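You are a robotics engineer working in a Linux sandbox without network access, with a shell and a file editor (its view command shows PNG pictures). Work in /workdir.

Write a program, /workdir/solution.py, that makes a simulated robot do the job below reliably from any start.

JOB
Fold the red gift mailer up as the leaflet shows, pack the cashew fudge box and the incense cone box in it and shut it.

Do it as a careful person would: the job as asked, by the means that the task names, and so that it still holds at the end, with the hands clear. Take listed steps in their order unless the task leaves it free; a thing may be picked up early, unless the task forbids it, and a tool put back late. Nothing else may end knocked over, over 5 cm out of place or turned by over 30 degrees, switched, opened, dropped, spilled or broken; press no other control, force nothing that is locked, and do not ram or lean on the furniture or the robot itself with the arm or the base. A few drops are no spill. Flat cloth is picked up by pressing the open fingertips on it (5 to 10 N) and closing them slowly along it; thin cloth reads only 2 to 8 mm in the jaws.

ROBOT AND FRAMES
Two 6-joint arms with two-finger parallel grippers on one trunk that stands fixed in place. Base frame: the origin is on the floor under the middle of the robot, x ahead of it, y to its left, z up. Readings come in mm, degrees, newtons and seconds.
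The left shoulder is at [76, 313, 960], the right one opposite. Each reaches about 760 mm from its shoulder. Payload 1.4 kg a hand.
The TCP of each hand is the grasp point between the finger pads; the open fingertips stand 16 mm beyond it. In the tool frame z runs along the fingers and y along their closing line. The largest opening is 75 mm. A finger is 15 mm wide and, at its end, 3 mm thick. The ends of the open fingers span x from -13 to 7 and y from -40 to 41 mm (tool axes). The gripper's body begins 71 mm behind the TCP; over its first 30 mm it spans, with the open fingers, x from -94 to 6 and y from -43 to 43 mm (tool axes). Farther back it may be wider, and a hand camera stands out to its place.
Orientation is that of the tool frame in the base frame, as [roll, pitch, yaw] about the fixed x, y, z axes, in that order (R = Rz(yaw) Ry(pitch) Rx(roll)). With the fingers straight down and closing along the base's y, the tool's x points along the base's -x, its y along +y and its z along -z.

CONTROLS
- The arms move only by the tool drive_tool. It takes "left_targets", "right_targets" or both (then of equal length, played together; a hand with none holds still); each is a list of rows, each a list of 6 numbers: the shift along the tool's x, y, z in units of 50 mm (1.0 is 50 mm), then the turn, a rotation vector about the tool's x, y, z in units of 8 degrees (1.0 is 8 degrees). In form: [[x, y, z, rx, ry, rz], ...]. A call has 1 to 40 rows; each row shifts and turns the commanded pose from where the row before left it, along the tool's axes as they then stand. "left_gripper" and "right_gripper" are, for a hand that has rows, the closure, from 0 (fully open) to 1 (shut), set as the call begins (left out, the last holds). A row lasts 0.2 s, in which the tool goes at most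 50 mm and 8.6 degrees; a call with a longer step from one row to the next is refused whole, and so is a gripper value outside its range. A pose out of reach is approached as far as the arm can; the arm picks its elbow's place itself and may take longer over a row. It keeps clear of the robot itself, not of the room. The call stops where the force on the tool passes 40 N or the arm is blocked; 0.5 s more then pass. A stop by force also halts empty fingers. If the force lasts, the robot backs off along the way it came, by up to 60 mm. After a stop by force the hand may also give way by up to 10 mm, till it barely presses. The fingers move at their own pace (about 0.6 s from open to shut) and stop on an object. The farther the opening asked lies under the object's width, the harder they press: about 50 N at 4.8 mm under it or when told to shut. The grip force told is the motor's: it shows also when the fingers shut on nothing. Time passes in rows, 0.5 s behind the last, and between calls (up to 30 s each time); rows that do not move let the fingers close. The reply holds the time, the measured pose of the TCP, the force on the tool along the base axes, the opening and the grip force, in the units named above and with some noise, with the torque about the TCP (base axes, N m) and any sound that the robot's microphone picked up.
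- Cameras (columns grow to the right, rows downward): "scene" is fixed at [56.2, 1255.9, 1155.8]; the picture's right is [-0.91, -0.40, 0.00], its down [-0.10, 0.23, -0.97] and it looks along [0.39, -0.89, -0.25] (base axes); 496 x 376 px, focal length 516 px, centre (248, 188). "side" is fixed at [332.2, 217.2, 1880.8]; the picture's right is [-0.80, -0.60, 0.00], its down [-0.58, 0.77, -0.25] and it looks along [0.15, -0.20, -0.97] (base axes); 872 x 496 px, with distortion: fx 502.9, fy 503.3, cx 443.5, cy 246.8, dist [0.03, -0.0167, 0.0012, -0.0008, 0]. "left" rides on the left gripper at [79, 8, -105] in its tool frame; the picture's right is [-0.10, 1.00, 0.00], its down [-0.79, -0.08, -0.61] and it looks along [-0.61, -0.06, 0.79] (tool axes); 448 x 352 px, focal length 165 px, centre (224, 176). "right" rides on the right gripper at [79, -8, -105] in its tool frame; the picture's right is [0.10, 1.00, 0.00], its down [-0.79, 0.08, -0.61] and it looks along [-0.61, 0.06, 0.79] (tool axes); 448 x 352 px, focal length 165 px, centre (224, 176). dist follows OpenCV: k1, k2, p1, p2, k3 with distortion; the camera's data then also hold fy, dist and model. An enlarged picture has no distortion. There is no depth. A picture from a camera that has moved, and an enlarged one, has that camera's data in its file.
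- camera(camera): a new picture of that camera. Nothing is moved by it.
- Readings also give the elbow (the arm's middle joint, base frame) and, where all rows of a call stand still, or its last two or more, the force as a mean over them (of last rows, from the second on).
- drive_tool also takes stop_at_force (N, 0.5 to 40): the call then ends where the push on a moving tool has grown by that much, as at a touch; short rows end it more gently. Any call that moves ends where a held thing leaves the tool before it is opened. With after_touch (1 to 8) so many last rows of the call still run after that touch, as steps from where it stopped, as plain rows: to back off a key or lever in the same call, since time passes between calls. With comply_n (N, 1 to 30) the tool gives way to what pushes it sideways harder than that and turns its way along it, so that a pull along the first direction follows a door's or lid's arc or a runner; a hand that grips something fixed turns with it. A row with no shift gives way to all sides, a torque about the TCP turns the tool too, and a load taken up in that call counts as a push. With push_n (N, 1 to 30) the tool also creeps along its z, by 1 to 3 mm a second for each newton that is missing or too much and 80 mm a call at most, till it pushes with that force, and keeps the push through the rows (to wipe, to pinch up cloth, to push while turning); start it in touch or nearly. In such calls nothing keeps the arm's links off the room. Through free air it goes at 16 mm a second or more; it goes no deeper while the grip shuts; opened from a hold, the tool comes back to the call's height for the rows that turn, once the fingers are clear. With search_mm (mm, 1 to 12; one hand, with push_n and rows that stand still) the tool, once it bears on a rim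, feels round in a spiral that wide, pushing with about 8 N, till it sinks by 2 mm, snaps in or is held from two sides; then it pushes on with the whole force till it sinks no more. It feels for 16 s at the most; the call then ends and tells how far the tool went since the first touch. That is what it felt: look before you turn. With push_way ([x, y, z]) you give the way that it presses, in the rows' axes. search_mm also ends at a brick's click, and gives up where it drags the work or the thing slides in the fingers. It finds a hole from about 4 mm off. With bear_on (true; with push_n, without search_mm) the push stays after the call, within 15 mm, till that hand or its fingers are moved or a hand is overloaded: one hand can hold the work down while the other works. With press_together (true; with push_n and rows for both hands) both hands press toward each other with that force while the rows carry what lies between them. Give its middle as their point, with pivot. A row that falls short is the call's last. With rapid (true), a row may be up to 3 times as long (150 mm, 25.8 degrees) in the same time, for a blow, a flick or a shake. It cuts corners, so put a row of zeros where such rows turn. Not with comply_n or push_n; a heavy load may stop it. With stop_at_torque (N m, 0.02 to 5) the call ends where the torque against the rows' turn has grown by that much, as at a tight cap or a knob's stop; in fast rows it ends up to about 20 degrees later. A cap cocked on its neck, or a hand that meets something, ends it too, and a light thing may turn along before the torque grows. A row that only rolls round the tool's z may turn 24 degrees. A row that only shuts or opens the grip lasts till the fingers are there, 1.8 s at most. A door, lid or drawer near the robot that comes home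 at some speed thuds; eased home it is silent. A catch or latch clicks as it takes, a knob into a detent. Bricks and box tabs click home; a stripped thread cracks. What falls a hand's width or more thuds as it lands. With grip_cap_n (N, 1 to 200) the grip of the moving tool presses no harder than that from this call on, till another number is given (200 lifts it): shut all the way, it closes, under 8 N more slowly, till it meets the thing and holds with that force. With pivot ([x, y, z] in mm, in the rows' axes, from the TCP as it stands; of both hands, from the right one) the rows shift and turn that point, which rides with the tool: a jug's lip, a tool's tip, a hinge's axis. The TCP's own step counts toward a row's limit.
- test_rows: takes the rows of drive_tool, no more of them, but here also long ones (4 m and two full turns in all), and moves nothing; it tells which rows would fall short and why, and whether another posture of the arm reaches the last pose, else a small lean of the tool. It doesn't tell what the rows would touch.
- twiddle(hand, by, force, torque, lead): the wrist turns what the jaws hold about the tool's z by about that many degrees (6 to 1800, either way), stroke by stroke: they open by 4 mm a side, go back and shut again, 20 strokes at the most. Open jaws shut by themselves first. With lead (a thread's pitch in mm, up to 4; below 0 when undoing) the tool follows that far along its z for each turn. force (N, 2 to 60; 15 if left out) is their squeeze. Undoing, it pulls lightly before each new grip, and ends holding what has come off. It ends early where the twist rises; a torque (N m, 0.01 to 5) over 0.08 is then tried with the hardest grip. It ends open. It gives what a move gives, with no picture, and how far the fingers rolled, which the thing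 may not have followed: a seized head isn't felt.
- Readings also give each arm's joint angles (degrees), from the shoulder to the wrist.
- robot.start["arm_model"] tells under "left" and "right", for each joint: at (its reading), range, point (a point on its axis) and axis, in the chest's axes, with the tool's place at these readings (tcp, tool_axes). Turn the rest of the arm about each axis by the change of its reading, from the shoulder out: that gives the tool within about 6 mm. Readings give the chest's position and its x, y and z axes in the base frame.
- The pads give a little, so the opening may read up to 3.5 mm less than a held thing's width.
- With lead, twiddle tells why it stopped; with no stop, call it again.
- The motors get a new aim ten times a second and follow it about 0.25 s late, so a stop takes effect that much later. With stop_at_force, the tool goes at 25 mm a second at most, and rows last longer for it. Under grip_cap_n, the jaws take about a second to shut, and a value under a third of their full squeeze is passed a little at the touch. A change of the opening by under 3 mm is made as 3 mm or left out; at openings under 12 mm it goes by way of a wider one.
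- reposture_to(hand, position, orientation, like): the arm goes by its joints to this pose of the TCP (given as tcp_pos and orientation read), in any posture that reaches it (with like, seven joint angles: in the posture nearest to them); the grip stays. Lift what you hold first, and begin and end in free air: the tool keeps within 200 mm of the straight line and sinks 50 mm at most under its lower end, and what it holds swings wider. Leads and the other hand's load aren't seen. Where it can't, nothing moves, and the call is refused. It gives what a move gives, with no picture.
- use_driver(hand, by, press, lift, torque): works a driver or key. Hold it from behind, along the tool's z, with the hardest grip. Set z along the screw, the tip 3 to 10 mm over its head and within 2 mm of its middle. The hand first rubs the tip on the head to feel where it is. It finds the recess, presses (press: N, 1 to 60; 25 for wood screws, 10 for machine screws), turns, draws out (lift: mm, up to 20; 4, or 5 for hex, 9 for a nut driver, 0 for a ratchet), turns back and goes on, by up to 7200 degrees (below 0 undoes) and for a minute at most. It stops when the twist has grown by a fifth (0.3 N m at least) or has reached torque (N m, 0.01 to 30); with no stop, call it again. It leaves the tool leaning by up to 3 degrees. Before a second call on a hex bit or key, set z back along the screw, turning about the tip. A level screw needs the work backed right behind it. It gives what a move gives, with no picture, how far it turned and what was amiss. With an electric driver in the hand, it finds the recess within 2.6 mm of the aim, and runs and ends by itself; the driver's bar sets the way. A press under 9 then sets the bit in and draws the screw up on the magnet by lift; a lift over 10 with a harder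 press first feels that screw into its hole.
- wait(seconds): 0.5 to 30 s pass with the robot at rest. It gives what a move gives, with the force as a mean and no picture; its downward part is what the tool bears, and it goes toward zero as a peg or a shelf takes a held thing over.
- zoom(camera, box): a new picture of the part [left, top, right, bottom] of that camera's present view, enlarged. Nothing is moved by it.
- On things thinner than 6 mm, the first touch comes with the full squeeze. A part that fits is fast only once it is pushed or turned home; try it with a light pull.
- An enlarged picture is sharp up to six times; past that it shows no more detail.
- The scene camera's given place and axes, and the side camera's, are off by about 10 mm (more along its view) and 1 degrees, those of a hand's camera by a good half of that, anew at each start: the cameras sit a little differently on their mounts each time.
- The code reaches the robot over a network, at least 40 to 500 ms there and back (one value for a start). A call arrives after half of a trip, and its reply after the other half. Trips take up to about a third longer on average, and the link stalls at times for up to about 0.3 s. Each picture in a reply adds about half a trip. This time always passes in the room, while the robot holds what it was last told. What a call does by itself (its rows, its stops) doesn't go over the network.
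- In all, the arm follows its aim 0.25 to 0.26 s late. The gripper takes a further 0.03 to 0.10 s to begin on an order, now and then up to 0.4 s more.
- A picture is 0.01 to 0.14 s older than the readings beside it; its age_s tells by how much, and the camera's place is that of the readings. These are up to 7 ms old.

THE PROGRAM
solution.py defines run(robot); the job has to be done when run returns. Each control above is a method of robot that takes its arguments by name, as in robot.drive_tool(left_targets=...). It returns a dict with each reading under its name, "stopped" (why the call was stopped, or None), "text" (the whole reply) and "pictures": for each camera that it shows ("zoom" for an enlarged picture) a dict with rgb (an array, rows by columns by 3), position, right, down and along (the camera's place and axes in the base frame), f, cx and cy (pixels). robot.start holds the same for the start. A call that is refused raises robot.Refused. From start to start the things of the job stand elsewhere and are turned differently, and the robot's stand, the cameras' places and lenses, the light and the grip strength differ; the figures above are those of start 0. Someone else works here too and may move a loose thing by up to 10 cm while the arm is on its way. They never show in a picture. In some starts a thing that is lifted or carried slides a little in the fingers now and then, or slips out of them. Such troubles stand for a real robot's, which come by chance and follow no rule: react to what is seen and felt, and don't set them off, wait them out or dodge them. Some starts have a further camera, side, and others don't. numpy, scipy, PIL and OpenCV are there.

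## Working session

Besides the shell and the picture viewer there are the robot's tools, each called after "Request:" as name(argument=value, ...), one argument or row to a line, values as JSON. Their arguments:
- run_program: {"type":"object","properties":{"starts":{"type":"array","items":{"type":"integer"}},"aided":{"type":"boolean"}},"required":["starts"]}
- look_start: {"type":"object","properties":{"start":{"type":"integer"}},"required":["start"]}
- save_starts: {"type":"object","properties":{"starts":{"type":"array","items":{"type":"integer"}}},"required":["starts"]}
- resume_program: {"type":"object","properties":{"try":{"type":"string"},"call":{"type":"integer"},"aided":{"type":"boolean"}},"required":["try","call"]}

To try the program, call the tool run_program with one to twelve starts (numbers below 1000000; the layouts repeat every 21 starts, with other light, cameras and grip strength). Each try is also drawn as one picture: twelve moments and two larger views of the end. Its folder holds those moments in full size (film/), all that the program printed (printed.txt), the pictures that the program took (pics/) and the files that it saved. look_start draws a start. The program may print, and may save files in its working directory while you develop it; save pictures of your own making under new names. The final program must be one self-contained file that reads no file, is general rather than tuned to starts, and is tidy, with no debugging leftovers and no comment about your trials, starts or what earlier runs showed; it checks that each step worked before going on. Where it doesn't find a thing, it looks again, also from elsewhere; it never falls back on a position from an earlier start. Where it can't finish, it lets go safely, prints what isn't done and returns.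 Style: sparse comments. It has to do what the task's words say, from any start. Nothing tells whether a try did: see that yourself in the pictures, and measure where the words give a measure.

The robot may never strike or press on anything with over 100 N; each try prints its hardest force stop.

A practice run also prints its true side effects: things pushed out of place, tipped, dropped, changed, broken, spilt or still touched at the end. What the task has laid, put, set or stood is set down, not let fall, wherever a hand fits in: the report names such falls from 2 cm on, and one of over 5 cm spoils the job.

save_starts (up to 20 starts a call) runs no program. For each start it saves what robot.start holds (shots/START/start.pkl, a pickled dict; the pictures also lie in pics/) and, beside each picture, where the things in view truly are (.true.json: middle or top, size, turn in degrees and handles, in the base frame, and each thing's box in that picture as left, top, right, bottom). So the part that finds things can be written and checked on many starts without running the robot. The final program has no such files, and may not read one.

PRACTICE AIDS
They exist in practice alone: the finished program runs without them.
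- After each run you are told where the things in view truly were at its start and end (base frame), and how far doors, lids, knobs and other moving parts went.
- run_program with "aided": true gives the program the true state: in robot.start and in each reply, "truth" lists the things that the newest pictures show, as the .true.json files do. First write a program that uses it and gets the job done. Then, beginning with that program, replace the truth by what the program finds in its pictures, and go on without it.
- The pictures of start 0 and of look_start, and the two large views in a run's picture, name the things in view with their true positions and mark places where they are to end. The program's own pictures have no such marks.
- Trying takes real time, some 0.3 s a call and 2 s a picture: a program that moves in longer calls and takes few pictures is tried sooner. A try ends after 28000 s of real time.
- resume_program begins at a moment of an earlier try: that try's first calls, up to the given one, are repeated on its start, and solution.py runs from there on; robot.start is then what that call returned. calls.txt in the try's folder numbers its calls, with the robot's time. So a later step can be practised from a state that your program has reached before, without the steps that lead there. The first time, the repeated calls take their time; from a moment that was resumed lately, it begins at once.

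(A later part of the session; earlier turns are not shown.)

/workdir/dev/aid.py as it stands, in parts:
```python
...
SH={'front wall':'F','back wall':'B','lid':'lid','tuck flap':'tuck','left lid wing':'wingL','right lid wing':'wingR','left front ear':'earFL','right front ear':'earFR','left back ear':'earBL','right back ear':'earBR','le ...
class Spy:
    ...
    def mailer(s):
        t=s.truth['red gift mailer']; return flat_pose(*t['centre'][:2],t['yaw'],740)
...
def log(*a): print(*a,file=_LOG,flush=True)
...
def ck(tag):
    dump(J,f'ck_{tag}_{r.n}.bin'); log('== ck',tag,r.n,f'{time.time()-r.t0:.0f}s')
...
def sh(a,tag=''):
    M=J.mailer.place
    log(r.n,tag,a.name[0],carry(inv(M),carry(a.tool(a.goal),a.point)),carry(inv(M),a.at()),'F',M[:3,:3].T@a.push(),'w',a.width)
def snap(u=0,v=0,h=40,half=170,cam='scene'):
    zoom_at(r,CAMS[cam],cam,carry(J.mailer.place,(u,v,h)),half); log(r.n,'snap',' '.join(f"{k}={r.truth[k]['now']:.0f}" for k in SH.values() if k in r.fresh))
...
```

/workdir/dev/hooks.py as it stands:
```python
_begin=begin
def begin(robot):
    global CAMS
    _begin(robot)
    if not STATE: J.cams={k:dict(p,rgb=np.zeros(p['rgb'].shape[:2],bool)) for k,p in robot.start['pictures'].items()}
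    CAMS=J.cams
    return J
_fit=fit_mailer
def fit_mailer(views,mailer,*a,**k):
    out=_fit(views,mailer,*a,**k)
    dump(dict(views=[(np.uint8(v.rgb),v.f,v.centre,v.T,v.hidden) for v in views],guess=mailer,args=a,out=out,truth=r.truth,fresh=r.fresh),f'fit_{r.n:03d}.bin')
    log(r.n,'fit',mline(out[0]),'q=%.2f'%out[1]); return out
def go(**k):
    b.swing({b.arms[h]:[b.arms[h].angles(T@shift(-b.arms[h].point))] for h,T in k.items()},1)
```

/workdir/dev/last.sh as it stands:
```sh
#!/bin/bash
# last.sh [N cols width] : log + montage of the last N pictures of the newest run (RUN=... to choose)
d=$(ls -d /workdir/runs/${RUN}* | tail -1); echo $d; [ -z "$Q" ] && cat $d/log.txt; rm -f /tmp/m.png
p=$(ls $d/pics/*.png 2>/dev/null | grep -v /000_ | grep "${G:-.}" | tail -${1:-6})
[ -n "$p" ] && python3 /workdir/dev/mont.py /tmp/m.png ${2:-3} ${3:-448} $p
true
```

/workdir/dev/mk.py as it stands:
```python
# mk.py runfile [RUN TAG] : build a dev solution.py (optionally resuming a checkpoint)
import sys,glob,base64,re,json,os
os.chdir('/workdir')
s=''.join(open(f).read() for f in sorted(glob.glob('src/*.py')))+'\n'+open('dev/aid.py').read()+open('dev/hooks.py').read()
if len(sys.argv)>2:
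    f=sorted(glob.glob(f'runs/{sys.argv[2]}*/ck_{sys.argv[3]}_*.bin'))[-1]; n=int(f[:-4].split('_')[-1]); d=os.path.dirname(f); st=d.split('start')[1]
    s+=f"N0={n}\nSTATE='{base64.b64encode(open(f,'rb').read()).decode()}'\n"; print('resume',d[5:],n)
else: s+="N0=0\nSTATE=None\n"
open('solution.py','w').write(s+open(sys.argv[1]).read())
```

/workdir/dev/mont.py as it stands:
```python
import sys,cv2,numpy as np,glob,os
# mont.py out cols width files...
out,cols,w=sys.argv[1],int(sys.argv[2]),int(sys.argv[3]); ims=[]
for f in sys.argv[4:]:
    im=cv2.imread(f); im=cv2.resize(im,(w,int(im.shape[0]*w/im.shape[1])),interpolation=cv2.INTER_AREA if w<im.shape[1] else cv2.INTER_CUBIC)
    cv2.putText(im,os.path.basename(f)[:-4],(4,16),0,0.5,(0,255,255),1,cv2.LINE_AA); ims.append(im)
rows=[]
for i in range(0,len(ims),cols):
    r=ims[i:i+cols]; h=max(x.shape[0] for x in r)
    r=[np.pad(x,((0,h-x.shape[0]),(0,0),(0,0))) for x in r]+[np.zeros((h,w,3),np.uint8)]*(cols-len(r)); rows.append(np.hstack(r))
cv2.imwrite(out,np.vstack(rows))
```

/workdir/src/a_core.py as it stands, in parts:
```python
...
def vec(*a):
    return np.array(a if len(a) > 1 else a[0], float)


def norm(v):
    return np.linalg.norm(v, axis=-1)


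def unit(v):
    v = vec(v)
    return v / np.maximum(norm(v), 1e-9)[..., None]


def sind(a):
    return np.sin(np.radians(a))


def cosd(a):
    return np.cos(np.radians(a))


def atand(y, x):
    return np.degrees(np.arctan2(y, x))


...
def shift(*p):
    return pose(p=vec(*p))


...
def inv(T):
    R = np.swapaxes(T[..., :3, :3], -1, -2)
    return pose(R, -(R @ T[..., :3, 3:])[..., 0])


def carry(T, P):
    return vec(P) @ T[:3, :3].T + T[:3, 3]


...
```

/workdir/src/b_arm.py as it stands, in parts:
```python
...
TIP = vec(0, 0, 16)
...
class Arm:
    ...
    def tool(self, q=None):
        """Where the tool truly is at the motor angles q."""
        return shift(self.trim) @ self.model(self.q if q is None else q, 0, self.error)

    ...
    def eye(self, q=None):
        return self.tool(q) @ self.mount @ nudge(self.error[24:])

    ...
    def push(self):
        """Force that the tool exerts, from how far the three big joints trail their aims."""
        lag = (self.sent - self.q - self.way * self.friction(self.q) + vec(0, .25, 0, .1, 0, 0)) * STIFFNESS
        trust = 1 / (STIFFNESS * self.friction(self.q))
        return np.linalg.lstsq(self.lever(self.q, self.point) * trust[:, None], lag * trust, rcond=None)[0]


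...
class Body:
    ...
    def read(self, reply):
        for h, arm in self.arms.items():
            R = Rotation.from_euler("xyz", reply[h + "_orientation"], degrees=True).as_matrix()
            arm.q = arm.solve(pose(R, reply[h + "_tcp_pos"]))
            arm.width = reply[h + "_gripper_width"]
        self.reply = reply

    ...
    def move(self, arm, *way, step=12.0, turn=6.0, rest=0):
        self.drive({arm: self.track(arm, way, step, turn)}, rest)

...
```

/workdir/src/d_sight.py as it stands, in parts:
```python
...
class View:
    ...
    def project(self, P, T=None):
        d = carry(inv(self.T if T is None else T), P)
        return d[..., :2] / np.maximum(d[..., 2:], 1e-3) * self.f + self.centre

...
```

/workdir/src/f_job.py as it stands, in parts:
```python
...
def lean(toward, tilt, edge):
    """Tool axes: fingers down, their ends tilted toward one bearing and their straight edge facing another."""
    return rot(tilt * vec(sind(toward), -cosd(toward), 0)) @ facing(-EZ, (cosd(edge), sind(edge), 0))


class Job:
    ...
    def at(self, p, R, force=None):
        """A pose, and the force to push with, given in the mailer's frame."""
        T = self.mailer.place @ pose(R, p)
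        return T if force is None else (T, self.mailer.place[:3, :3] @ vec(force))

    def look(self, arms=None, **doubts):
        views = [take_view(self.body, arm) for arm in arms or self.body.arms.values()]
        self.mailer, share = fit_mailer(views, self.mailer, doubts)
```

Request:
resume_program(
  try="022_start28",
  call=60,
  aided=true,
)

```text
start 28: the program ran to its end; ended at 170 s after 12 calls; force stops 0; side effects: gift box is still touched; picture: runs/023_start28/film.png
truly, at the start (base frame, mm): red gift mailer middle [498.0, 224.0, 741.0], turned -60.0 degrees; cashew fudge box middle [391.0, -28.0, 753.0], turned 169.0 degrees; red gift mailer inside top [502.0, 226.0, 743.0], turned -60.0 degrees; incense cone box middle [376.0, -120.0, 752.0], turned 174.0 degrees; red gift mailer left front ear middle [355.0, 288.0, 741.0], turned to -0.0 degrees (shut 90.0, open 0.0); red gift mailer front wall middle [418.0, 177.0, 741.0], turned to 0.0 degrees (shut 90.0, open 0.0); red gift mailer left outer wall middle [431.0, 341.0, 741.0], turned to 0.0 degrees (shut 90.0, open 0.0); red gift mailer left wall top middle [413.0, 371.0, 741.0], turned to 0.0 degrees (shut 90.0, open 0.0); red gift mailer left inner wall middle [396.0, 400.0, 741.0], turned to 0.0 degrees (shut 90.0, open 0.0); red gift mailer left back ear middle [514.0, 380.0, 741.0], turned to 0.0 degrees (shut 90.0, open 0.0); red gift mailer right front ear middle [483.0, 67.0, 741.0], turned to -0.0 degrees (shut 90.0, open 0.0); red gift mailer back wall middle [579.0, 270.0, 741.0], turned to -0.0 degrees (shut 90.0, open 0.0); red gift mailer right outer wall middle [566.0, 107.0, 741.0], turned to 0.0 degrees (shut 90.0, open 0.0); red gift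 mailer right wall top middle [583.0, 77.0, 741.0], turned to 0.0 degrees (shut 90.0, open 0.0); gold gift tray middle [384.0, -72.0, 746.0], turned 171.0 degrees; red gift mailer left lid wing middle [601.0, 416.0, 741.0], turned to 0.0 degrees (shut 90.0, open 0.0)
truly, at the end (base frame, mm): red gift mailer middle [428.0, 180.0, 741.0], turned -19.0 degrees; cashew fudge box middle [391.0, -28.0, 753.0], turned 169.0 degrees; red gift mailer inside top [430.0, 184.0, 743.0], turned -19.0 degrees; incense cone box middle [376.0, -120.0, 752.0], turned 174.0 degrees; red gift mailer back wall middle [459.0, 268.0, 742.0], turned to 0.0 degrees (shut 90.0, open 0.0); red gift mailer front wall middle [398.0, 92.0, 741.0], turned to -0.0 degrees (shut 90.0, open 0.0); red gift mailer left outer wall middle [301.0, 224.0, 742.0], turned to 0.0 degrees (shut 90.0, open 0.0); red gift mailer left back ear middle [338.0, 308.0, 742.0], turned to 0.0 degrees (shut 90.0, open 0.0); red gift mailer left wall top middle [268.0, 236.0, 742.0], turned to 0.2 degrees (shut 90.0, open 0.0); red gift mailer left front ear middle [278.0, 135.0, 742.0], turned to 0.0 degrees (shut 90.0, open 0.0); red gift mailer lid middle [489.0, 354.0, 742.0], turned to -0.0 degrees (shut 90.0, open 0.0); red gift mailer right outer wall middle [556.0, 135.0, 742.0], turned to 0.0 degrees (shut 90.0, open 0.0); red gift mailer right back ear middle [579.0, 224.0, 742.0], turned to 0.0 degrees (shut 90.0, open 0.0); red gift mailer left inner wall middle [236.0, 247.0, 742.0], turned to -0.0 degrees (shut 90.0, open 0.0); red gift mailer right front ear middle [518.0, 51.0, 742.0], turned to 0.0 degrees (shut 90.0, open 0.0); red gift mailer left lid wing middle [381.0, 393.0, 742.0], turned to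 0.0 degrees (shut 90.0, open 0.0)
truly, parts that move: red gift mailer left front ear turns from 90 (shut) to 0 (open) degrees: -0 at the start, -0 to -0 on the way, 0 at the end; red gift mailer front wall turns from 90 (shut) to 0 (open) degrees: 0 at the start, 0 to 8 on the way, -0 at the end; red gift mailer left outer wall turns from 90 (shut) to 0 (open) degrees: 0 at the start, 0 to 0 on the way, 0 at the end; red gift mailer left wall top turns from 90 (shut) to 0 (open) degrees: 0 at the start, 0 to 0.2 on the way, 0.2 at the end; red gift mailer left inner wall turns from 90 (shut) to 0 (open) degrees: 0 at the start, 0 to 0 on the way, -0 at the end; red gift mailer left back ear turns from 90 (shut) to 0 (open) degrees: 0 at the start, 0 to 0 on the way, 0 at the end; red gift mailer right front ear turns from 90 (shut) to 0 (open) degrees: -0 at the start, -0 to -0 on the way, 0 at the end; red gift mailer back wall turns from 90 (shut) to 0 (open) degrees: -0 at the start, -0 to -0 on the way, 0 at the end
```

```bash
cd /workdir && G=zoom dev/last.sh 6
```

```text
/workdir/runs/023_start28
63 fit [429.1 182.4 740.3] -18.8  q=0.95
64  l [-30.  20.   4.] [-32.4  23.    0.5] F [  0.1  -4.4 -19.3] w 0.0
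66  r [ -30. -131.   -0.] [ -31.5 -134.    -0.3] F [ 0.1  0.3 -2.4] w 23.7
67  r [ -30. -125.   -0.] [ -31.3 -121.2    1.4] F [ 0.2  8.7 -2.8] w 24.4
68 snap F=-0 B=0 lid=-0 earFL=0 earFR=0 earBL=0 earBR=0 outerL=0 outerR=0 topL=0 innerL=-0
69  r [ -30.  -121.1   22.1] [ -30.  -120.2   12.2] F [0.2 8.5 2. ] w 24.4
70 snap F=8 B=0 lid=-0 earFL=0 earFR=0 earBL=0 earBR=0 outerL=0 outerR=0 topL=0 innerL=-0
71 30 r [ -30.  -116.6   32.1] [-15.8 -60.6  69.4] F [-0.5  2.6 -2. ] w 23.7
72 snap F=-0 B=0 lid=-0 wingL=0 earFL=0 earFR=0 earBL=0 earBR=0 outerL=0 outerR=0 topL=0 innerL=-0
```

View /tmp/m.png

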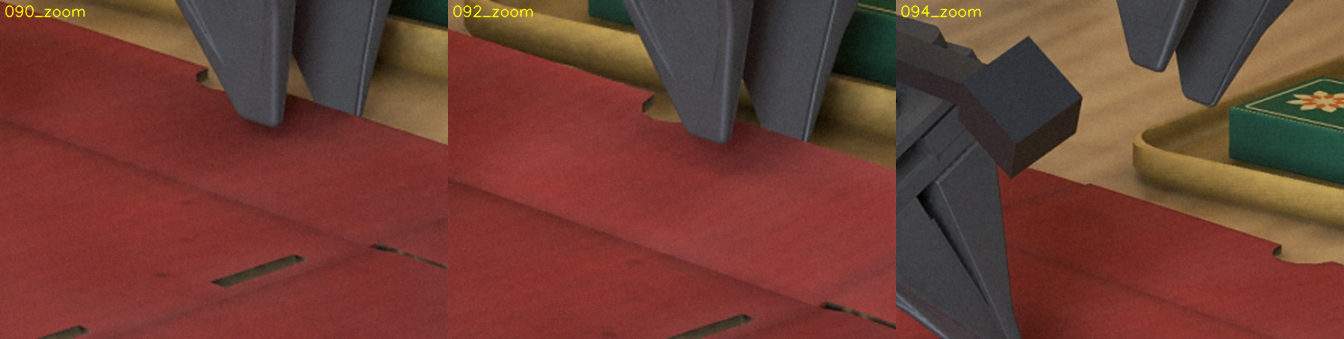

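```bash
cd /workdir && cat >> dev/hooks.py <<'E'
def tipzoom(a,half=36):
    v=View(CAMS[a.name]); v.T=a.eye(); x,y=v.project(a.at())
    r.zoom(camera=a.name,box=[int(x-half),int(y-half*.786),int(x+half),int(y+half*.786)]); log(r.n,'tip',' '.join(f"{k}={r.truth[k]['now']:.1f}" for k in SH.values() if k in r.fresh))
E
cat > /tmp/r.py <<'E'
def front():
    P=J.at; U=-30; L.opening=0
    H=lean(-90,30,180); Q=lambda t:lean(90,t,180)
    go(left=P((U,70,70),H),right=P((U,-135,70),Q(0))); J.look()
    b.move(L,P((U,20,10),H),P((U,20,4),H,(0,0,-5)),P((U,20,4),H,(0,-4,-20))); sh(L)
    for op,t in ((0,-6),(24,10)):
        R.opening=op; R.point=vec(0,-12 if op else 3,16)
        b.move(R,P((U,-133,30),Q(t)),P((U,-131,8),Q(t))); b.move(R,P((U,-131,0),Q(t),(0,0,-2)),step=3); sh(R)
        b.move(R,P((U,-125,0),Q(t),(0,4,-2)),step=2); sh(R); tipzoom(R)
        b.move(R,P((U,-125,0),Q(t),(0,9,-2)),step=2); sh(R); tipzoom(R)
        for h,f in ((2,0),(6,.5),(12,.7),(22,1)):
            b.move(R,P((U,-125,h),Q(t),(0,9,f)),step=6); sh(R); tipzoom(R)
        b.move(R,P((U,-135,40),Q(t)))
def run(robot):
    begin(robot); front()
E
python3 dev/mk.py /tmp/r.py 022 drag && python3 dev/dry.py 2>&1 | tail -5
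```

```text
resume 022_start28 60
dry ok
```

Request:
resume_program(
  try="022_start28",
  call=60,
  aided=true,
)

```text
start 28: the program ran to its end; ended at 184 s after 34 calls; force stops 0; side effects: gift box is still touched; picture: runs/024_start28/film.png
truly, at the start (base frame, mm): red gift mailer middle [498.0, 224.0, 741.0], turned -60.0 degrees; cashew fudge box middle [391.0, -28.0, 753.0], turned 169.0 degrees; red gift mailer inside top [502.0, 226.0, 743.0], turned -60.0 degrees; incense cone box middle [376.0, -120.0, 752.0], turned 174.0 degrees; red gift mailer left front ear middle [355.0, 288.0, 741.0], turned to -0.0 degrees (shut 90.0, open 0.0); red gift mailer front wall middle [418.0, 177.0, 741.0], turned to 0.0 degrees (shut 90.0, open 0.0); red gift mailer left outer wall middle [431.0, 341.0, 741.0], turned to 0.0 degrees (shut 90.0, open 0.0); red gift mailer left wall top middle [413.0, 371.0, 741.0], turned to 0.0 degrees (shut 90.0, open 0.0); red gift mailer left inner wall middle [396.0, 400.0, 741.0], turned to 0.0 degrees (shut 90.0, open 0.0); red gift mailer left back ear middle [514.0, 380.0, 741.0], turned to 0.0 degrees (shut 90.0, open 0.0); red gift mailer right front ear middle [483.0, 67.0, 741.0], turned to -0.0 degrees (shut 90.0, open 0.0); red gift mailer back wall middle [579.0, 270.0, 741.0], turned to -0.0 degrees (shut 90.0, open 0.0); red gift mailer right outer wall middle [566.0, 107.0, 741.0], turned to 0.0 degrees (shut 90.0, open 0.0); red gift mailer right wall top middle [583.0, 77.0, 741.0], turned to 0.0 degrees (shut 90.0, open 0.0); gold gift tray middle [384.0, -72.0, 746.0], turned 171.0 degrees; red gift mailer left lid wing middle [601.0, 416.0, 741.0], turned to 0.0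 degrees (shut 90.0, open 0.0)
truly, at the end (base frame, mm): red gift mailer middle [428.0, 180.0, 741.0], turned -19.0 degrees; cashew fudge box middle [391.0, -28.0, 753.0], turned 169.0 degrees; red gift mailer inside top [430.0, 183.0, 743.0], turned -19.0 degrees; incense cone box middle [376.0, -120.0, 752.0], turned 174.0 degrees; red gift mailer back wall middle [459.0, 268.0, 741.0], turned to 0.0 degrees (shut 90.0, open 0.0); red gift mailer front wall middle [398.0, 92.0, 742.0], turned to 0.1 degrees (shut 90.0, open 0.0); red gift mailer left outer wall middle [301.0, 224.0, 742.0], turned to 0.0 degrees (shut 90.0, open 0.0); red gift mailer left front ear middle [278.0, 135.0, 742.0], turned to 0.0 degrees (shut 90.0, open 0.0); red gift mailer left back ear middle [338.0, 308.0, 742.0], turned to 0.0 degrees (shut 90.0, open 0.0); red gift mailer left wall top middle [268.0, 236.0, 742.0], turned to 0.2 degrees (shut 90.0, open 0.0); red gift mailer lid middle [489.0, 354.0, 741.0], turned to -0.0 degrees (shut 90.0, open 0.0); gold gift tray middle [384.0, -72.0, 746.0], turned 171.0 degrees; red gift mailer right back ear middle [579.0, 224.0, 742.0], turned to 0.0 degrees (shut 90.0, open 0.0); red gift mailer right outer wall middle [556.0, 135.0, 742.0], turned to 0.0 degrees (shut 90.0, open 0.0); red gift mailer left lid wing middle [381.0, 393.0, 742.0], turned to 0.0 degrees (shut 90.0, open 0.0); red gift mailer left inner wall middle [236.0, 247.0, 742.0], turned to -0.0 degrees (shut 90.0, open 0.0)
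truly, parts that move: red gift mailer left front ear turns from 90 (shut) to 0 (open) degrees: -0 at the start, -0 to -0 on the way, 0 at the end; red gift mailer front wall turns from 90 (shut) to 0 (open) degrees: 0 at the start, 0 to 10.1 on the way, 0.1 at the end; red gift mailer left outer wall turns from 90 (shut) to 0 (open) degrees: 0 at the start, 0 to 0 on the way, 0 at the end; red gift mailer left wall top turns from 90 (shut) to 0 (open) degrees: 0 at the start, 0 to 0.2 on the way, 0.2 at the end; red gift mailer left inner wall turns from 90 (shut) to 0 (open) degrees: 0 at the start, 0 to 0 on the way, -0 at the end; red gift mailer left back ear turns from 90 (shut) to 0 (open) degrees: 0 at the start, 0 to 0 on the way, 0 at the end; red gift mailer right front ear turns from 90 (shut) to 0 (open) degrees: -0 at the start, -0 to -0 on the way, 0 at the end; red gift mailer back wall turns from 90 (shut) to 0 (open) degrees: -0 at the start, -0 to -0 on the way, 0 at the end
```

```bash
cd /workdir && G=zoom dev/last.sh 12 6 300
```

```text
/workdir/runs/024_start28
63 fit [429.6 182.8 740.3] -18.9  q=0.88
64  l [-30.  20.   4.] [-31.7  23.6   0.4] F [  0.1  -4.5 -19.5] w 0.0
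66  r [ -30. -131.    0.] [ -30.9 -134.    -1.2] F [ 0.2  0.2 -0.3] w 0.0
67  r [ -30. -125.    0.] [ -29.8 -122.8   -0.3] F [-0.   4.  -2.4] w 0.0
68 tip F=-0.0 B=0.0 lid=-0.0 wingL=0.0 earFL=0.0 earFR=0.0 earBL=0.0 earBR=0.0 outerL=0.0 outerR=0.0 topL=0.2
69  r [ -30. -125.    0.] [ -29.8 -121.    -0.2] F [-0.   8.8 -2.4] w 0.0
70 tip F=-0.0 B=0.0 lid=-0.0 wingL=0.0 earFL=0.0 earFR=0.0 earBL=0.0 earBR=0.0 outerL=0.0 outerR=0.0 topL=0.2
71  r [ -30. -125.    2.] [ -29.5 -120.4    0.8] F [-0.1  8.7 -0.6] w 0.0
72 tip F=-0.0 B=0.0 lid=-0.0 wingL=0.0 earFL=0.0 earFR=0.0 earBL=0.0 earBR=0.0 outerL=0.0 outerR=0.0 topL=0.2
73  r [ -30. -125.    6.] [ -29.2 -120.2    2. ] F [-0.1  8.4  0.7] w 0.0
74 tip F=0.1 B=0.0 lid=-0.0 wingL=0.0 earFL=0.0 earFR=0.0 earBL=0.0 earBR=0.0 outerL=0.0 outerR=0.0 topL=0.2
75  r [ -30. -125.   12.] [ -28.9 -120.2    6.5] F [-0.1  8.5  0.7] w 0.0
76 tip F=4.6 B=0.0 lid=-0.0 wingL=0.0 earFL=0.0 earFR=0.0 earBL=0.0 earBR=0.0 outerL=0.0 outerR=0.0 topL=0.2
77  r [ -30. -125.   22.] [ -29.  -119.3   13.2] F [-0.1  8.1  2.7] w 0.0
78 tip F=10.1 B=0.0 lid=-0.0 wingL=0.0 earFL=0.0 earFR=0.0 earBL=0.0 earBR=0.0 outerL=0.0 outerR=0.0 topL=0.2
81  r [ -30. -131.   -0.] [ -33.  -133.2   -0.2] F [ 0.4 -0.1 -0.5] w 24.1
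82  r [ -30. -125.   -0.] [ -32.3 -124.     0.6] F [ 0.4  3.7 -1.4] w 24.1
83 tip F=-0.0 B=0.0 lid=-0.0 wingL=0.0 earFL=0.0 earFR=0.0 earBL=0.0 earBR=0.0 outerL=0.0 outerR=0.0 topL=0.2
84  r [ -30. -125.   -0.] [ -32.2 -121.9    1.5] F [ 0.4  8.5 -1.5] w 24.8
85 tip F=-0.0 B=0.0 lid=-0.0 wingL=0.0 earFL=0.0 earFR=0.0 earBL=0.0 earBR=0.0 outerL=0.0 outerR=-0.0 topL=0.2
86  r [ -30. -125.    2.] [ -31.4 -121.3    2.8] F [0.3 8.3 0.6] w 24.8
87 tip F=-0.0 B=0.0 lid=-0.0 wingL=0.0 earFL=0.0 earFR=0.0 earBL=0.0 earBR=0.0 outerL=0.0 outerR=-0.0 topL=0.2
88  r [ -30. -125.    6.] [ -31.2 -121.2    3.7] F [0.2 8.  1.7] w 24.8
89 tip F=0.7 B=0.0 lid=-0.0 wingL=0.0 earFL=0.0 earFR=0.0 earBL=0.0 earBR=0.0 outerL=0.0 outerR=-0.0 topL=0.2
90  r [ -30. -125.   12.] [ -31.1 -121.1    7.6] F [0.2 7.8 2.4] w 24.8
91 tip F=3.8 B=0.0 lid=-0.0 wingL=0.0 earFL=0.0 earFR=0.0 earBL=0.0 earBR=0.0 outerL=0.0 outerR=0.0 topL=0.2
92  r [ -30. -125.   22.] [ -31.2 -120.4   14.4] F [0.3 7.3 3.6] w 24.8
93 tip F=10.1 B=0.0 lid=-0.0 wingL=0.0 earFL=0.0 earFR=0.0 earBL=0.0 earBR=0.0 outerL=0.0 outerR=0.0 topL=0.2
```

View /tmp/m.png

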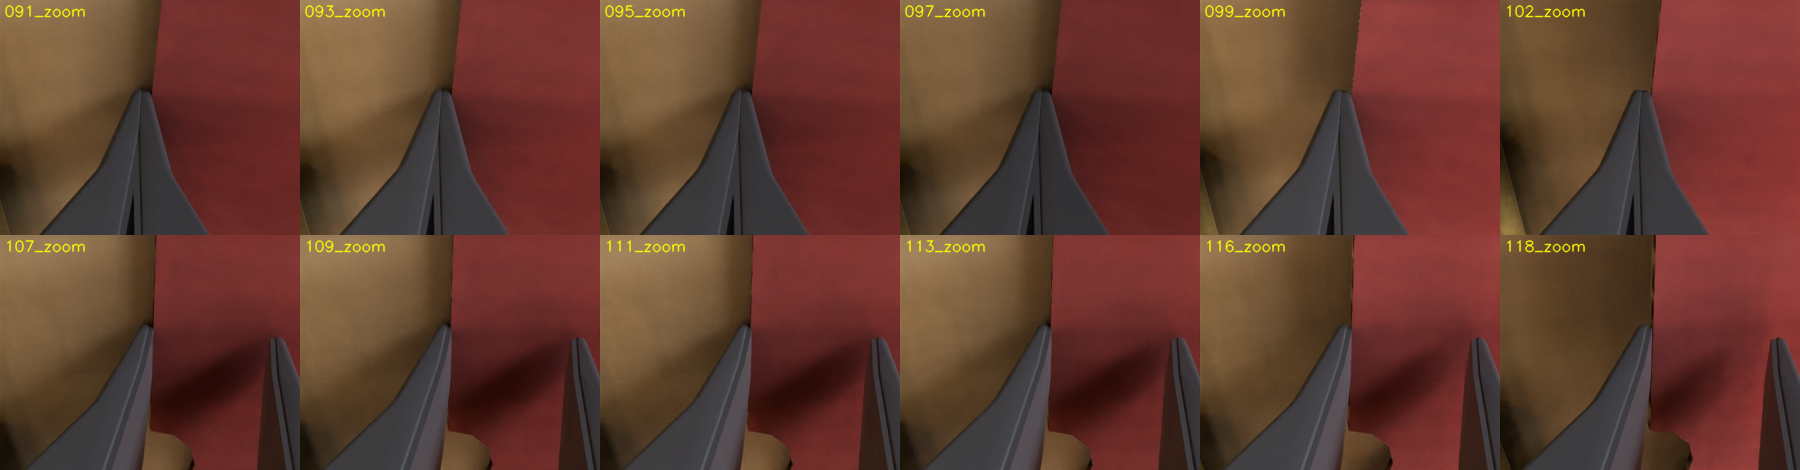

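```bash
cd /workdir && cat > /tmp/r.py <<'E'
def front():
    P=J.at; U=-30; L.opening=0; R.opening=0
    H=lean(-90,30,180); Q=lambda t:lean(90,t,180)
    go(left=P((U,70,70),H),right=P((U,-135,70),Q(0))); J.look()
    b.move(L,P((U,25,10),H),P((U,25,4),H,(0,0,-5)),P((U,25,4),H,(0,-6,-22))); sh(L)
    b.move(R,P((U,-135,30),Q(-3)),P((U,-133,8),Q(-3))); b.move(R,P((U,-133,0),Q(-3),(0,0,-2)),P((U,-127,0),Q(-3),(0,4,-2)),P((U,-124,0),Q(-3),(0,12,-2)),step=3); sh(R)
    p=carry(inv(J.mailer.place),R.at()); r0=-61.5-p[1]
    def arc(a,rr,t,along,across):
        e=vec(0,-cosd(a),sind(a)); n=vec(0,sind(a),cosd(a)); return P(vec(U,-61.5,1.5)+rr*e,Q(t),across*n-along*e)
    def rep():
        p=carry(inv(J.mailer.place),R.at())-(U,-61.5,1.5); F=J.mailer.place[:3,:3].T@R.push(); e=unit(p*(0,1,1))
        snap(*(p+(U,-61.5,0)),45); log('   a %.1f r %.1f along %.1f across %.1f'%(atand(p[2],-p[1]),norm(p[1:]),-F@e,F@(0,e[2],-e[1])))
    for w in ((8,r0,-3,12,2.5),(16,r0,-3,12,4),(24,r0,0,12,5),(34,r0,5,12,5),(45,r0,12,12,5),(57,r0,20,12,5),(68,r0,28,10,5),(75,52,28,0,5),(100,52,25,0,5),(130,52,25,0,6),(150,52,25,0,7)):
        b.move(R,arc(*w),step=4,turn=2); rep()
        if r.truth['F']['now']<w[0]/4: return
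    for w in ((125,52,25,0,3),(100,52,25,0,0),(60,55,25,0,0)):
        b.move(R,arc(*w),step=4,turn=2); rep()
    b.move(R,P((U,-110,130),Q(25)))
    T=L.tool()@shift(TIP); b.move(L,T,P((U,90,100),H)); J.mailer.folds['F']=90; J.look(F=20); snap(0,-50,40,130); ck('F')
def run(robot):
    begin(robot); front()
E
sed -i 's/for k in SH.values() if k in r.fresh))/for k in SH.values() if k in r.fresh and abs(r.truth[k]["now"])>=.5))/' dev/aid.py
python3 dev/mk.py /tmp/r.py 022 drag && python3 dev/dry.py 2>&1 | tail -2
```

```text
resume 022_start28 60
  File "solution", line 893, in front
KeyError: 'F'
```

Request:
resume_program(
  try="022_start28",
  call=60,
  aided=true,
)

```text
start 28: the program ran to its end; ended at 175 s after 18 calls; force stops 0; side effects: gift box is still touched; gift box front is still touched; picture: runs/025_start28/film.png
truly, at the start (base frame, mm): red gift mailer middle [498.0, 224.0, 741.0], turned -60.0 degrees; cashew fudge box middle [391.0, -28.0, 753.0], turned 169.0 degrees; red gift mailer inside top [502.0, 226.0, 743.0], turned -60.0 degrees; incense cone box middle [376.0, -120.0, 752.0], turned 174.0 degrees; red gift mailer left front ear middle [355.0, 288.0, 741.0], turned to -0.0 degrees (shut 90.0, open 0.0); red gift mailer front wall middle [418.0, 177.0, 741.0], turned to 0.0 degrees (shut 90.0, open 0.0); red gift mailer left outer wall middle [431.0, 341.0, 741.0], turned to 0.0 degrees (shut 90.0, open 0.0); red gift mailer left wall top middle [413.0, 371.0, 741.0], turned to 0.0 degrees (shut 90.0, open 0.0); red gift mailer left inner wall middle [396.0, 400.0, 741.0], turned to 0.0 degrees (shut 90.0, open 0.0); red gift mailer left back ear middle [514.0, 380.0, 741.0], turned to 0.0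 degrees (shut 90.0, open 0.0); red gift mailer right front ear middle [483.0, 67.0, 741.0], turned to -0.0 degrees (shut 90.0, open 0.0); red gift mailer back wall middle [579.0, 270.0, 741.0], turned to -0.0 degrees (shut 90.0, open 0.0); red gift mailer right outer wall middle [566.0, 107.0, 741.0], turned to 0.0 degrees (shut 90.0, open 0.0); red gift mailer right wall top middle [583.0, 77.0, 741.0], turned to 0.0 degrees (shut 90.0, open 0.0); gold gift tray middle [384.0, -72.0, 746.0], turned 171.0 degrees; red gift mailer left lid wing middle [601.0, 416.0, 741.0], turned to 0.0 degrees (shut 90.0, open 0.0)
truly, at the end (base frame, mm): red gift mailer middle [428.0, 180.0, 741.0], turned -19.0 degrees; cashew fudge box middle [391.0, -28.0, 753.0], turned 169.0 degrees; red gift mailer inside top [430.0, 184.0, 743.0], turned -19.0 degrees; incense cone box middle [376.0, -120.0, 752.0], turned 174.0 degrees; red gift mailer front wall middle [398.0, 93.0, 747.0], turned to 10.2 degrees (shut 90.0, open 0.0); red gift mailer back wall middle [459.0, 268.0, 741.0], turned to 0.0 degrees (shut 90.0, open 0.0); red gift mailer left front ear middle [278.0, 136.0, 747.0], turned to 0.0 degrees (shut 90.0, open 0.0); red gift mailer left outer wall middle [301.0, 224.0, 742.0], turned to 0.0 degrees (shut 90.0, open 0.0); red gift mailer left back ear middle [338.0, 308.0, 742.0], turned to 0.0 degrees (shut 90.0, open 0.0); red gift mailer left wall top middle [268.0, 236.0, 742.0], turned to 0.2 degrees (shut 90.0, open 0.0); gold gift tray middle [384.0, -72.0, 746.0], turned 171.0 degrees; red gift mailer lid middle [489.0, 354.0, 741.0], turned to -0.0 degrees (shut 90.0, open 0.0); red gift mailer right front ear middle [519.0, 52.0, 747.0], turned to 0.0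 degrees (shut 90.0, open 0.0); red gift mailer left lid wing middle [381.0, 393.0, 742.0], turned to 0.0 degrees (shut 90.0, open 0.0); red gift mailer right back ear middle [579.0, 224.0, 742.0], turned to 0.0 degrees (shut 90.0, open 0.0); red gift mailer right outer wall middle [556.0, 135.0, 742.0], turned to 0.0 degrees (shut 90.0, open 0.0)
truly, parts that move: red gift mailer left front ear turns from 90 (shut) to 0 (open) degrees: -0 at the start, -0 to -0 on the way, 0 at the end; red gift mailer front wall turns from 90 (shut) to 0 (open) degrees: 0 at the start, 0 to 13.7 on the way, 10.2 at the end; red gift mailer left outer wall turns from 90 (shut) to 0 (open) degrees: 0 at the start, 0 to 0 on the way, 0 at the end; red gift mailer left wall top turns from 90 (shut) to 0 (open) degrees: 0 at the start, 0 to 0.2 on the way, 0.2 at the end; red gift mailer left inner wall turns from 90 (shut) to 0 (open) degrees: 0 at the start, 0 to 0 on the way, -0 at the end; red gift mailer left back ear turns from 90 (shut) to 0 (open) degrees: 0 at the start, 0 to 0 on the way, 0 at the end; red gift mailer right front ear turns from 90 (shut) to 0 (open) degrees: -0 at the start, -0 to -0 on the way, 0 at the end; red gift mailer back wall turns from 90 (shut) to 0 (open) degrees: -0 at the start, -0 to -0 on the way, 0 at the end
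```

```bash
cd /workdir && dev/last.sh 15 5 300
```

```text
/workdir/runs/025_start28
63 fit [429.5 182.9 740.3] -18.8  q=0.90
64  l [-30.  25.   4.] [-33.7  27.5  -0.2] F [ -0.   -6.3 -21.1] w 0.0
66  r [ -30. -124.    0.] [ -29.8 -122.3    0.4] F [-0. 12. -2.] w 0.0
68 snap F=6
   a 5.7 r 60.5 along 11.9 across 2.7
70 snap F=6
   a 5.9 r 60.5 along 11.2 across 6.4
72 snap F=14
   a 15.0 r 60.4 along 12.2 across 5.3
74 snap F=14
   a 15.1 r 61.2 along 11.9 across 5.7
76 snap F=13
   a 14.7 r 61.7 along 10.8 across 5.3
78 snap F=10
   a 11.5 r 62.1 along 9.2 across 4.4
```

View /tmp/m.png

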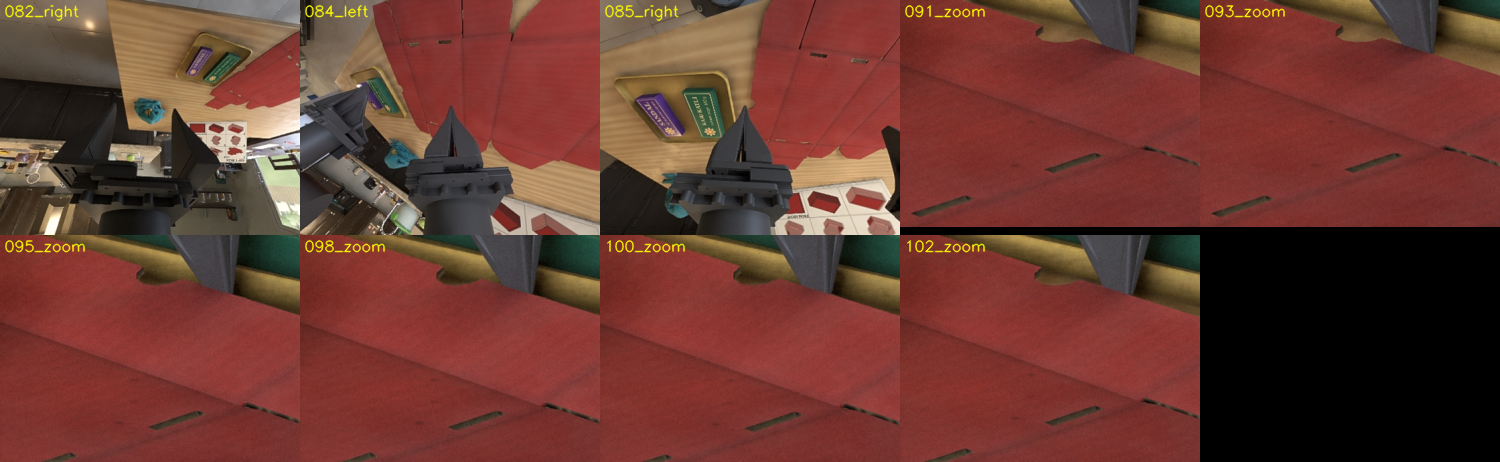

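```bash
cd /workdir && python3 - <<'E'
s=open('/tmp/r.py').read()
i=s.index("    def rep():"); j=s.index("    b.move(R,P((U,-110,130)")
s=s[:i]+'''    def rep(pic=True):
        p=carry(inv(J.mailer.place),R.at())-(U,-61.5,1.5); F=J.mailer.place[:3,:3].T@R.push(); e=unit(p*(0,1,1))
        out=(atand(p[2],-p[1]),norm(p[1:]),-F@e,F@(0,e[2],-e[1])); log('   a %.1f r %.1f along %.1f across %.1f'%out)
        if pic: snap(*(p+(U,-61.5,0)),60)
        return out
    a,rr,al,ac=rep(False)
    for i in range(24):
        g=min(a+9,153)
        b.move(R,arc(g,np.interp(g,(55,75),(r0,52)),np.interp(g,(15,60),(-3,28)),np.interp(g,(50,68),(13,0)),max(ac,1)),step=4,turn=2); a,rr,al,ac=rep(i%2)
        if rr<35 or rr>75 or a>151: break
    rep()
    for w in ((125,52,25,0,3),(100,52,25,0,0),(60,55,25,0,0)):
        b.move(R,arc(*w),step=4,turn=2); rep()
'''+s[j:]
open('/tmp/r.py','w').write(s)
E
python3 dev/mk.py /tmp/r.py 022 drag && python3 dev/dry.py 2>&1 | tail -2
```

```text
resume 022_start28 60
dry ok
```

Request:
resume_program(
  try="022_start28",
  call=60,
  aided=true,
)

```text
start 28: the program ran to its end; ended at 204 s after 54 calls; force stops 0; side effects: none; picture: runs/026_start28/film.png
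truly, at the start (base frame, mm): red gift mailer middle [498.0, 224.0, 741.0], turned -60.0 degrees; cashew fudge box middle [391.0, -28.0, 753.0], turned 169.0 degrees; red gift mailer inside top [502.0, 226.0, 743.0], turned -60.0 degrees; incense cone box middle [376.0, -120.0, 752.0], turned 174.0 degrees; red gift mailer left front ear middle [355.0, 288.0, 741.0], turned to -0.0 degrees (shut 90.0, open 0.0); red gift mailer front wall middle [418.0, 177.0, 741.0], turned to 0.0 degrees (shut 90.0, open 0.0); red gift mailer left outer wall middle [431.0, 341.0, 741.0], turned to 0.0 degrees (shut 90.0, open 0.0); red gift mailer left wall top middle [413.0, 371.0, 741.0], turned to 0.0 degrees (shut 90.0, open 0.0); red gift mailer left inner wall middle [396.0, 400.0, 741.0], turned to 0.0 degrees (shut 90.0, open 0.0); red gift mailer left back ear middle [514.0, 380.0, 741.0], turned to 0.0 degrees (shut 90.0, open 0.0); red gift mailer right front ear middle [483.0, 67.0, 741.0], turned to -0.0 degrees (shut 90.0, open 0.0); red gift mailer back wall middle [579.0, 270.0, 741.0], turned to -0.0 degrees (shut 90.0, open 0.0); red gift mailer right outer wall middle [566.0, 107.0, 741.0], turned to 0.0 degrees (shut 90.0, open 0.0); red gift mailer right wall top middle [583.0, 77.0, 741.0], turned to 0.0 degrees (shut 90.0, open 0.0); gold gift tray middle [384.0, -72.0, 746.0], turned 171.0 degrees; red gift mailer left lid wing middle [601.0, 416.0, 741.0], turned to 0.0 degrees (shut 90.0, open 0.0)
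truly, at the end (base frame, mm): red gift mailer middle [428.0, 180.0, 741.0], turned -19.0 degrees; cashew fudge box middle [391.0, -28.0, 753.0], turned 169.0 degrees; red gift mailer inside top [430.0, 184.0, 743.0], turned -19.0 degrees; incense cone box middle [376.0, -120.0, 752.0], turned 174.0 degrees; red gift mailer back wall middle [459.0, 268.0, 742.0], turned to 0.0 degrees (shut 90.0, open 0.0); red gift mailer lid middle [489.0, 354.0, 742.0], turned to -0.0 degrees (shut 90.0, open 0.0); red gift mailer front wall middle [398.0, 92.0, 742.0], turned to 0.1 degrees (shut 90.0, open 0.0); red gift mailer left back ear middle [338.0, 309.0, 742.0], turned to 0.0 degrees (shut 90.0, open 0.0); red gift mailer left lid wing middle [381.0, 393.0, 742.0], turned to 0.0 degrees (shut 90.0, open 0.0); red gift mailer left front ear middle [278.0, 135.0, 742.0], turned to 0.0 degrees (shut 90.0, open 0.0); red gift mailer left outer wall middle [301.0, 225.0, 742.0], turned to 0.0 degrees (shut 90.0, open 0.0); red gift mailer right back ear middle [579.0, 224.0, 742.0], turned to 0.0 degrees (shut 90.0, open 0.0); red gift mailer left wall top middle [268.0, 236.0, 742.0], turned to 0.2 degrees (shut 90.0, open 0.0); red gift mailer right lid wing middle [599.0, 317.0, 742.0], turned to 0.0 degrees (shut 90.0, open 0.0); gold gift tray middle [384.0, -72.0, 746.0], turned 171.0 degrees; red gift mailer tuck flap middle [518.0, 437.0, 741.0], turned to 0.0 degrees (shut 90.0, open 0.0)
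truly, parts that move: red gift mailer left front ear turns from 90 (shut) to 0 (open) degrees: -0 at the start, -0 to -0 on the way, 0 at the end; red gift mailer front wall turns from 90 (shut) to 0 (open) degrees: 0 at the start, 0 to 6.7 on the way, 0.1 at the end; red gift mailer left outer wall turns from 90 (shut) to 0 (open) degrees: 0 at the start, 0 to 0 on the way, 0 at the end; red gift mailer left wall top turns from 90 (shut) to 0 (open) degrees: 0 at the start, 0 to 0.2 on the way, 0.2 at the end; red gift mailer left inner wall turns from 90 (shut) to 0 (open) degrees: 0 at the start, 0 to 0 on the way, -0 at the end; red gift mailer left back ear turns from 90 (shut) to 0 (open) degrees: 0 at the start, 0 to 0 on the way, 0 at the end; red gift mailer right front ear turns from 90 (shut) to 0 (open) degrees: -0 at the start, -0 to -0 on the way, 0 at the end; red gift mailer back wall turns from 90 (shut) to 0 (open) degrees: -0 at the start, -0 to -0 on the way, 0 at the end
```

```bash
cd /workdir && dev/last.sh 15 5 300
```

```text
/workdir/runs/026_start28
63 fit [429.2 182.5 740.3] -18.9  q=0.95
64  l [-30.  25.   4.] [-32.6  27.   -0. ] F [  0.1  -6.  -20.8] w 0.0
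66  r [ -30. -124.    0.] [ -29.  -122.     0.3] F [-0.1 11.8 -2.1] w 0.0
   a -1.1 r 60.5 along 11.8 across -2.4
   a 0.7 r 60.0 along 12.6 across 0.5
   a 2.7 r 60.1 along 12.6 across 0.3
69 snap F=3
   a 2.7 r 60.1 along 12.4 across 0.8
   a 2.8 r 60.1 along 12.4 across 0.7
72 snap F=3
   a 2.8 r 60.1 along 12.4 across 0.8
   a 2.8 r 60.1 along 12.4 across 0.8
75 snap F=3
   a 2.8 r 60.1 along 12.4 across 0.8
   a 2.8 r 60.1 along 12.4 across 0.8
78 snap F=3
   a 2.8 r 60.1 along 12.4 across 0.8
   a 2.8 r 60.1 along 12.4 across 0.8
81 snap F=3
   a 2.8 r 60.0 along 12.4 across 0.7
   a 2.8 r 60.0 along 12.4 across 0.7
84 snap F=3
   a 2.8 r 60.0 along 12.4 across 0.7
   a 2.8 r 60.0 along 12.4 across 0.7
87 snap F=3
   a 2.8 r 60.0 along 12.4 across 0.7
   a 2.8 r 60.0 along 12.4 across 0.8
90 snap F=3
   a 2.8 r 60.0 along 12.4 across 0.8
   a 2.8 r 60.0 along 12.4 across 0.8
93 snap F=3
   a 2.8 r 60.0 along 12.4 across 0.8
   a 2.8 r 60.0 along 12.4 across 0.8
96 snap F=3
   a 2.8 r 60.0 along 12.4 across 0.8
   a 2.8 r 60.0 along 12.4 across 0.8
99 snap F=3
   a 2.8 r 60.0 along 12.4 across 0.8
   a 2.8 r 60.0 along 12.4 across 0.8
102 snap F=3
   a 2.8 r 60.0 along 12.4 across 0.8
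103 snap F=3
   a 0.7 r 60.0 along 14.1 across 0.9
105 snap 
   a 7.7 r 61.5 along 8.5 across 3.9
107 snap F=7
   a 57.1 r 53.2 along -0.1 across 0.2
109 snap 
113 fit [432.9 182.3 740.3] -18.8 F=108 q=0.60
114 snap 
== ck F 114 92s
```

View /tmp/m.png

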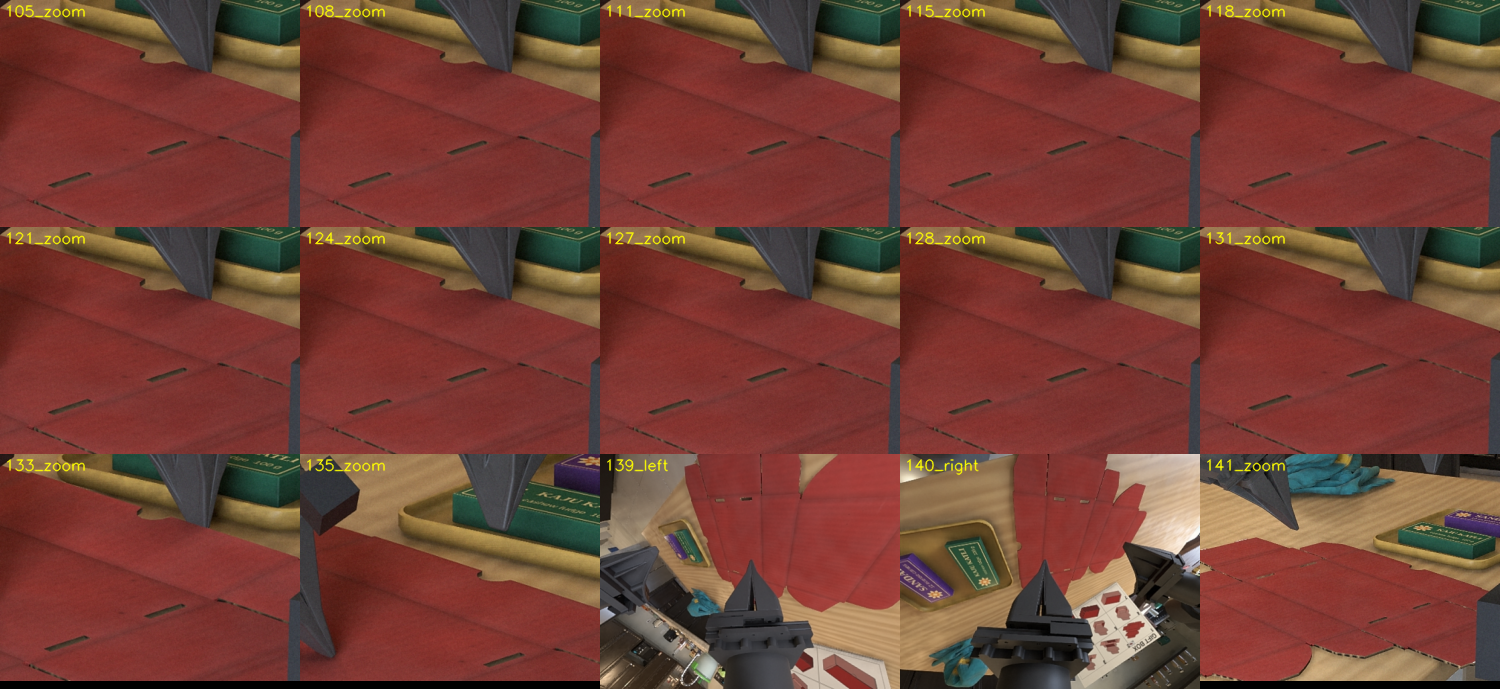

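```bash
cd /workdir && python3 - <<'E'
s=open('/tmp/r.py').read()
s=s.replace("max(ac,1)),step=4,turn=2); a,rr,al,ac=rep(i%2)","max(ac,1)+np.interp(g,(50,68),(1.3,0))),step=4,turn=2); a,rr,al,ac=rep(i%3==2)").replace("or a>151:","or a>151 or a<2*i-4:")
open('/tmp/r.py','w').write(s)
E
python3 dev/mk.py /tmp/r.py 022 drag
```

```text
resume 022_start28 60
```

Request:
resume_program(
  try="022_start28",
  call=60,
  aided=true,
)

```text
start 28: the program ran to its end; ended at 194 s after 32 calls; force stops 0; side effects: none; picture: runs/027_start28/film.png
truly, at the start (base frame, mm): red gift mailer middle [498.0, 224.0, 741.0], turned -60.0 degrees; cashew fudge box middle [391.0, -28.0, 753.0], turned 169.0 degrees; red gift mailer inside top [502.0, 226.0, 743.0], turned -60.0 degrees; incense cone box middle [376.0, -120.0, 752.0], turned 174.0 degrees; red gift mailer left front ear middle [355.0, 288.0, 741.0], turned to -0.0 degrees (shut 90.0, open 0.0); red gift mailer front wall middle [418.0, 177.0, 741.0], turned to 0.0 degrees (shut 90.0, open 0.0); red gift mailer left outer wall middle [431.0, 341.0, 741.0], turned to 0.0 degrees (shut 90.0, open 0.0); red gift mailer left wall top middle [413.0, 371.0, 741.0], turned to 0.0 degrees (shut 90.0, open 0.0); red gift mailer left inner wall middle [396.0, 400.0, 741.0], turned to 0.0 degrees (shut 90.0, open 0.0); red gift mailer left back ear middle [514.0, 380.0, 741.0], turned to 0.0 degrees (shut 90.0, open 0.0); red gift mailer right front ear middle [483.0, 67.0, 741.0], turned to -0.0 degrees (shut 90.0, open 0.0); red gift mailer back wall middle [579.0, 270.0, 741.0], turned to -0.0 degrees (shut 90.0, open 0.0); red gift mailer right outer wall middle [566.0, 107.0, 741.0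], turned to 0.0 degrees (shut 90.0, open 0.0); red gift mailer right wall top middle [583.0, 77.0, 741.0], turned to 0.0 degrees (shut 90.0, open 0.0); gold gift tray middle [384.0, -72.0, 746.0], turned 171.0 degrees; red gift mailer left lid wing middle [601.0, 416.0, 741.0], turned to 0.0 degrees (shut 90.0, open 0.0)
truly, at the end (base frame, mm): red gift mailer middle [428.0, 180.0, 741.0], turned -19.0 degrees; cashew fudge box middle [391.0, -28.0, 753.0], turned 169.0 degrees; red gift mailer inside top [430.0, 183.0, 743.0], turned -19.0 degrees; incense cone box middle [376.0, -120.0, 752.0], turned 174.0 degrees; red gift mailer back wall middle [459.0, 268.0, 742.0], turned to 0.0 degrees (shut 90.0, open 0.0); red gift mailer front wall middle [399.0, 95.0, 756.0], turned to 27.8 degrees (shut 90.0, open 0.0); red gift mailer lid middle [489.0, 354.0, 741.0], turned to -0.0 degrees (shut 90.0, open 0.0); red gift mailer left back ear middle [338.0, 308.0, 742.0], turned to 0.0 degrees (shut 90.0, open 0.0); red gift mailer left front ear middle [279.0, 138.0, 756.0], turned to 0.0 degrees (shut 90.0, open 0.0); red gift mailer left lid wing middle [381.0, 393.0, 742.0], turned to 0.0 degrees (shut 90.0, open 0.0); red gift mailer left outer wall middle [301.0, 224.0, 742.0], turned to 0.0 degrees (shut 90.0, open 0.0); red gift mailer right back ear middle [579.0, 224.0, 742.0], turned to 0.0 degrees (shut 90.0, open 0.0); red gift mailer left wall top middle [268.0, 236.0, 742.0], turned to 0.2 degrees (shut 90.0, open 0.0); red gift mailer right lid wing middle [598.0, 317.0, 742.0], turned to 0.0 degrees (shut 90.0, open 0.0); red gift mailer right front ear middle [520.0, 54.0, 756.0], turned to 0.0 degrees (shut 90.0, open 0.0); red gift mailer tuck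 flap middle [518.0, 437.0, 741.0], turned to 0.0 degrees (shut 90.0, open 0.0)
truly, parts that move: red gift mailer left front ear turns from 90 (shut) to 0 (open) degrees: -0 at the start, -0 to -0 on the way, 0 at the end; red gift mailer front wall turns from 90 (shut) to 0 (open) degrees: 0 at the start, 0 to 27.8 on the way, 27.8 at the end; red gift mailer left outer wall turns from 90 (shut) to 0 (open) degrees: 0 at the start, 0 to 0 on the way, 0 at the end; red gift mailer left wall top turns from 90 (shut) to 0 (open) degrees: 0 at the start, 0 to 0.2 on the way, 0.2 at the end; red gift mailer left inner wall turns from 90 (shut) to 0 (open) degrees: 0 at the start, 0 to 0 on the way, -0 at the end; red gift mailer left back ear turns from 90 (shut) to 0 (open) degrees: 0 at the start, 0 to 0 on the way, 0 at the end; red gift mailer right front ear turns from 90 (shut) to 0 (open) degrees: -0 at the start, -0 to -0 on the way, 0 at the end; red gift mailer back wall turns from 90 (shut) to 0 (open) degrees: -0 at the start, -0 to -0 on the way, 0 at the end
```

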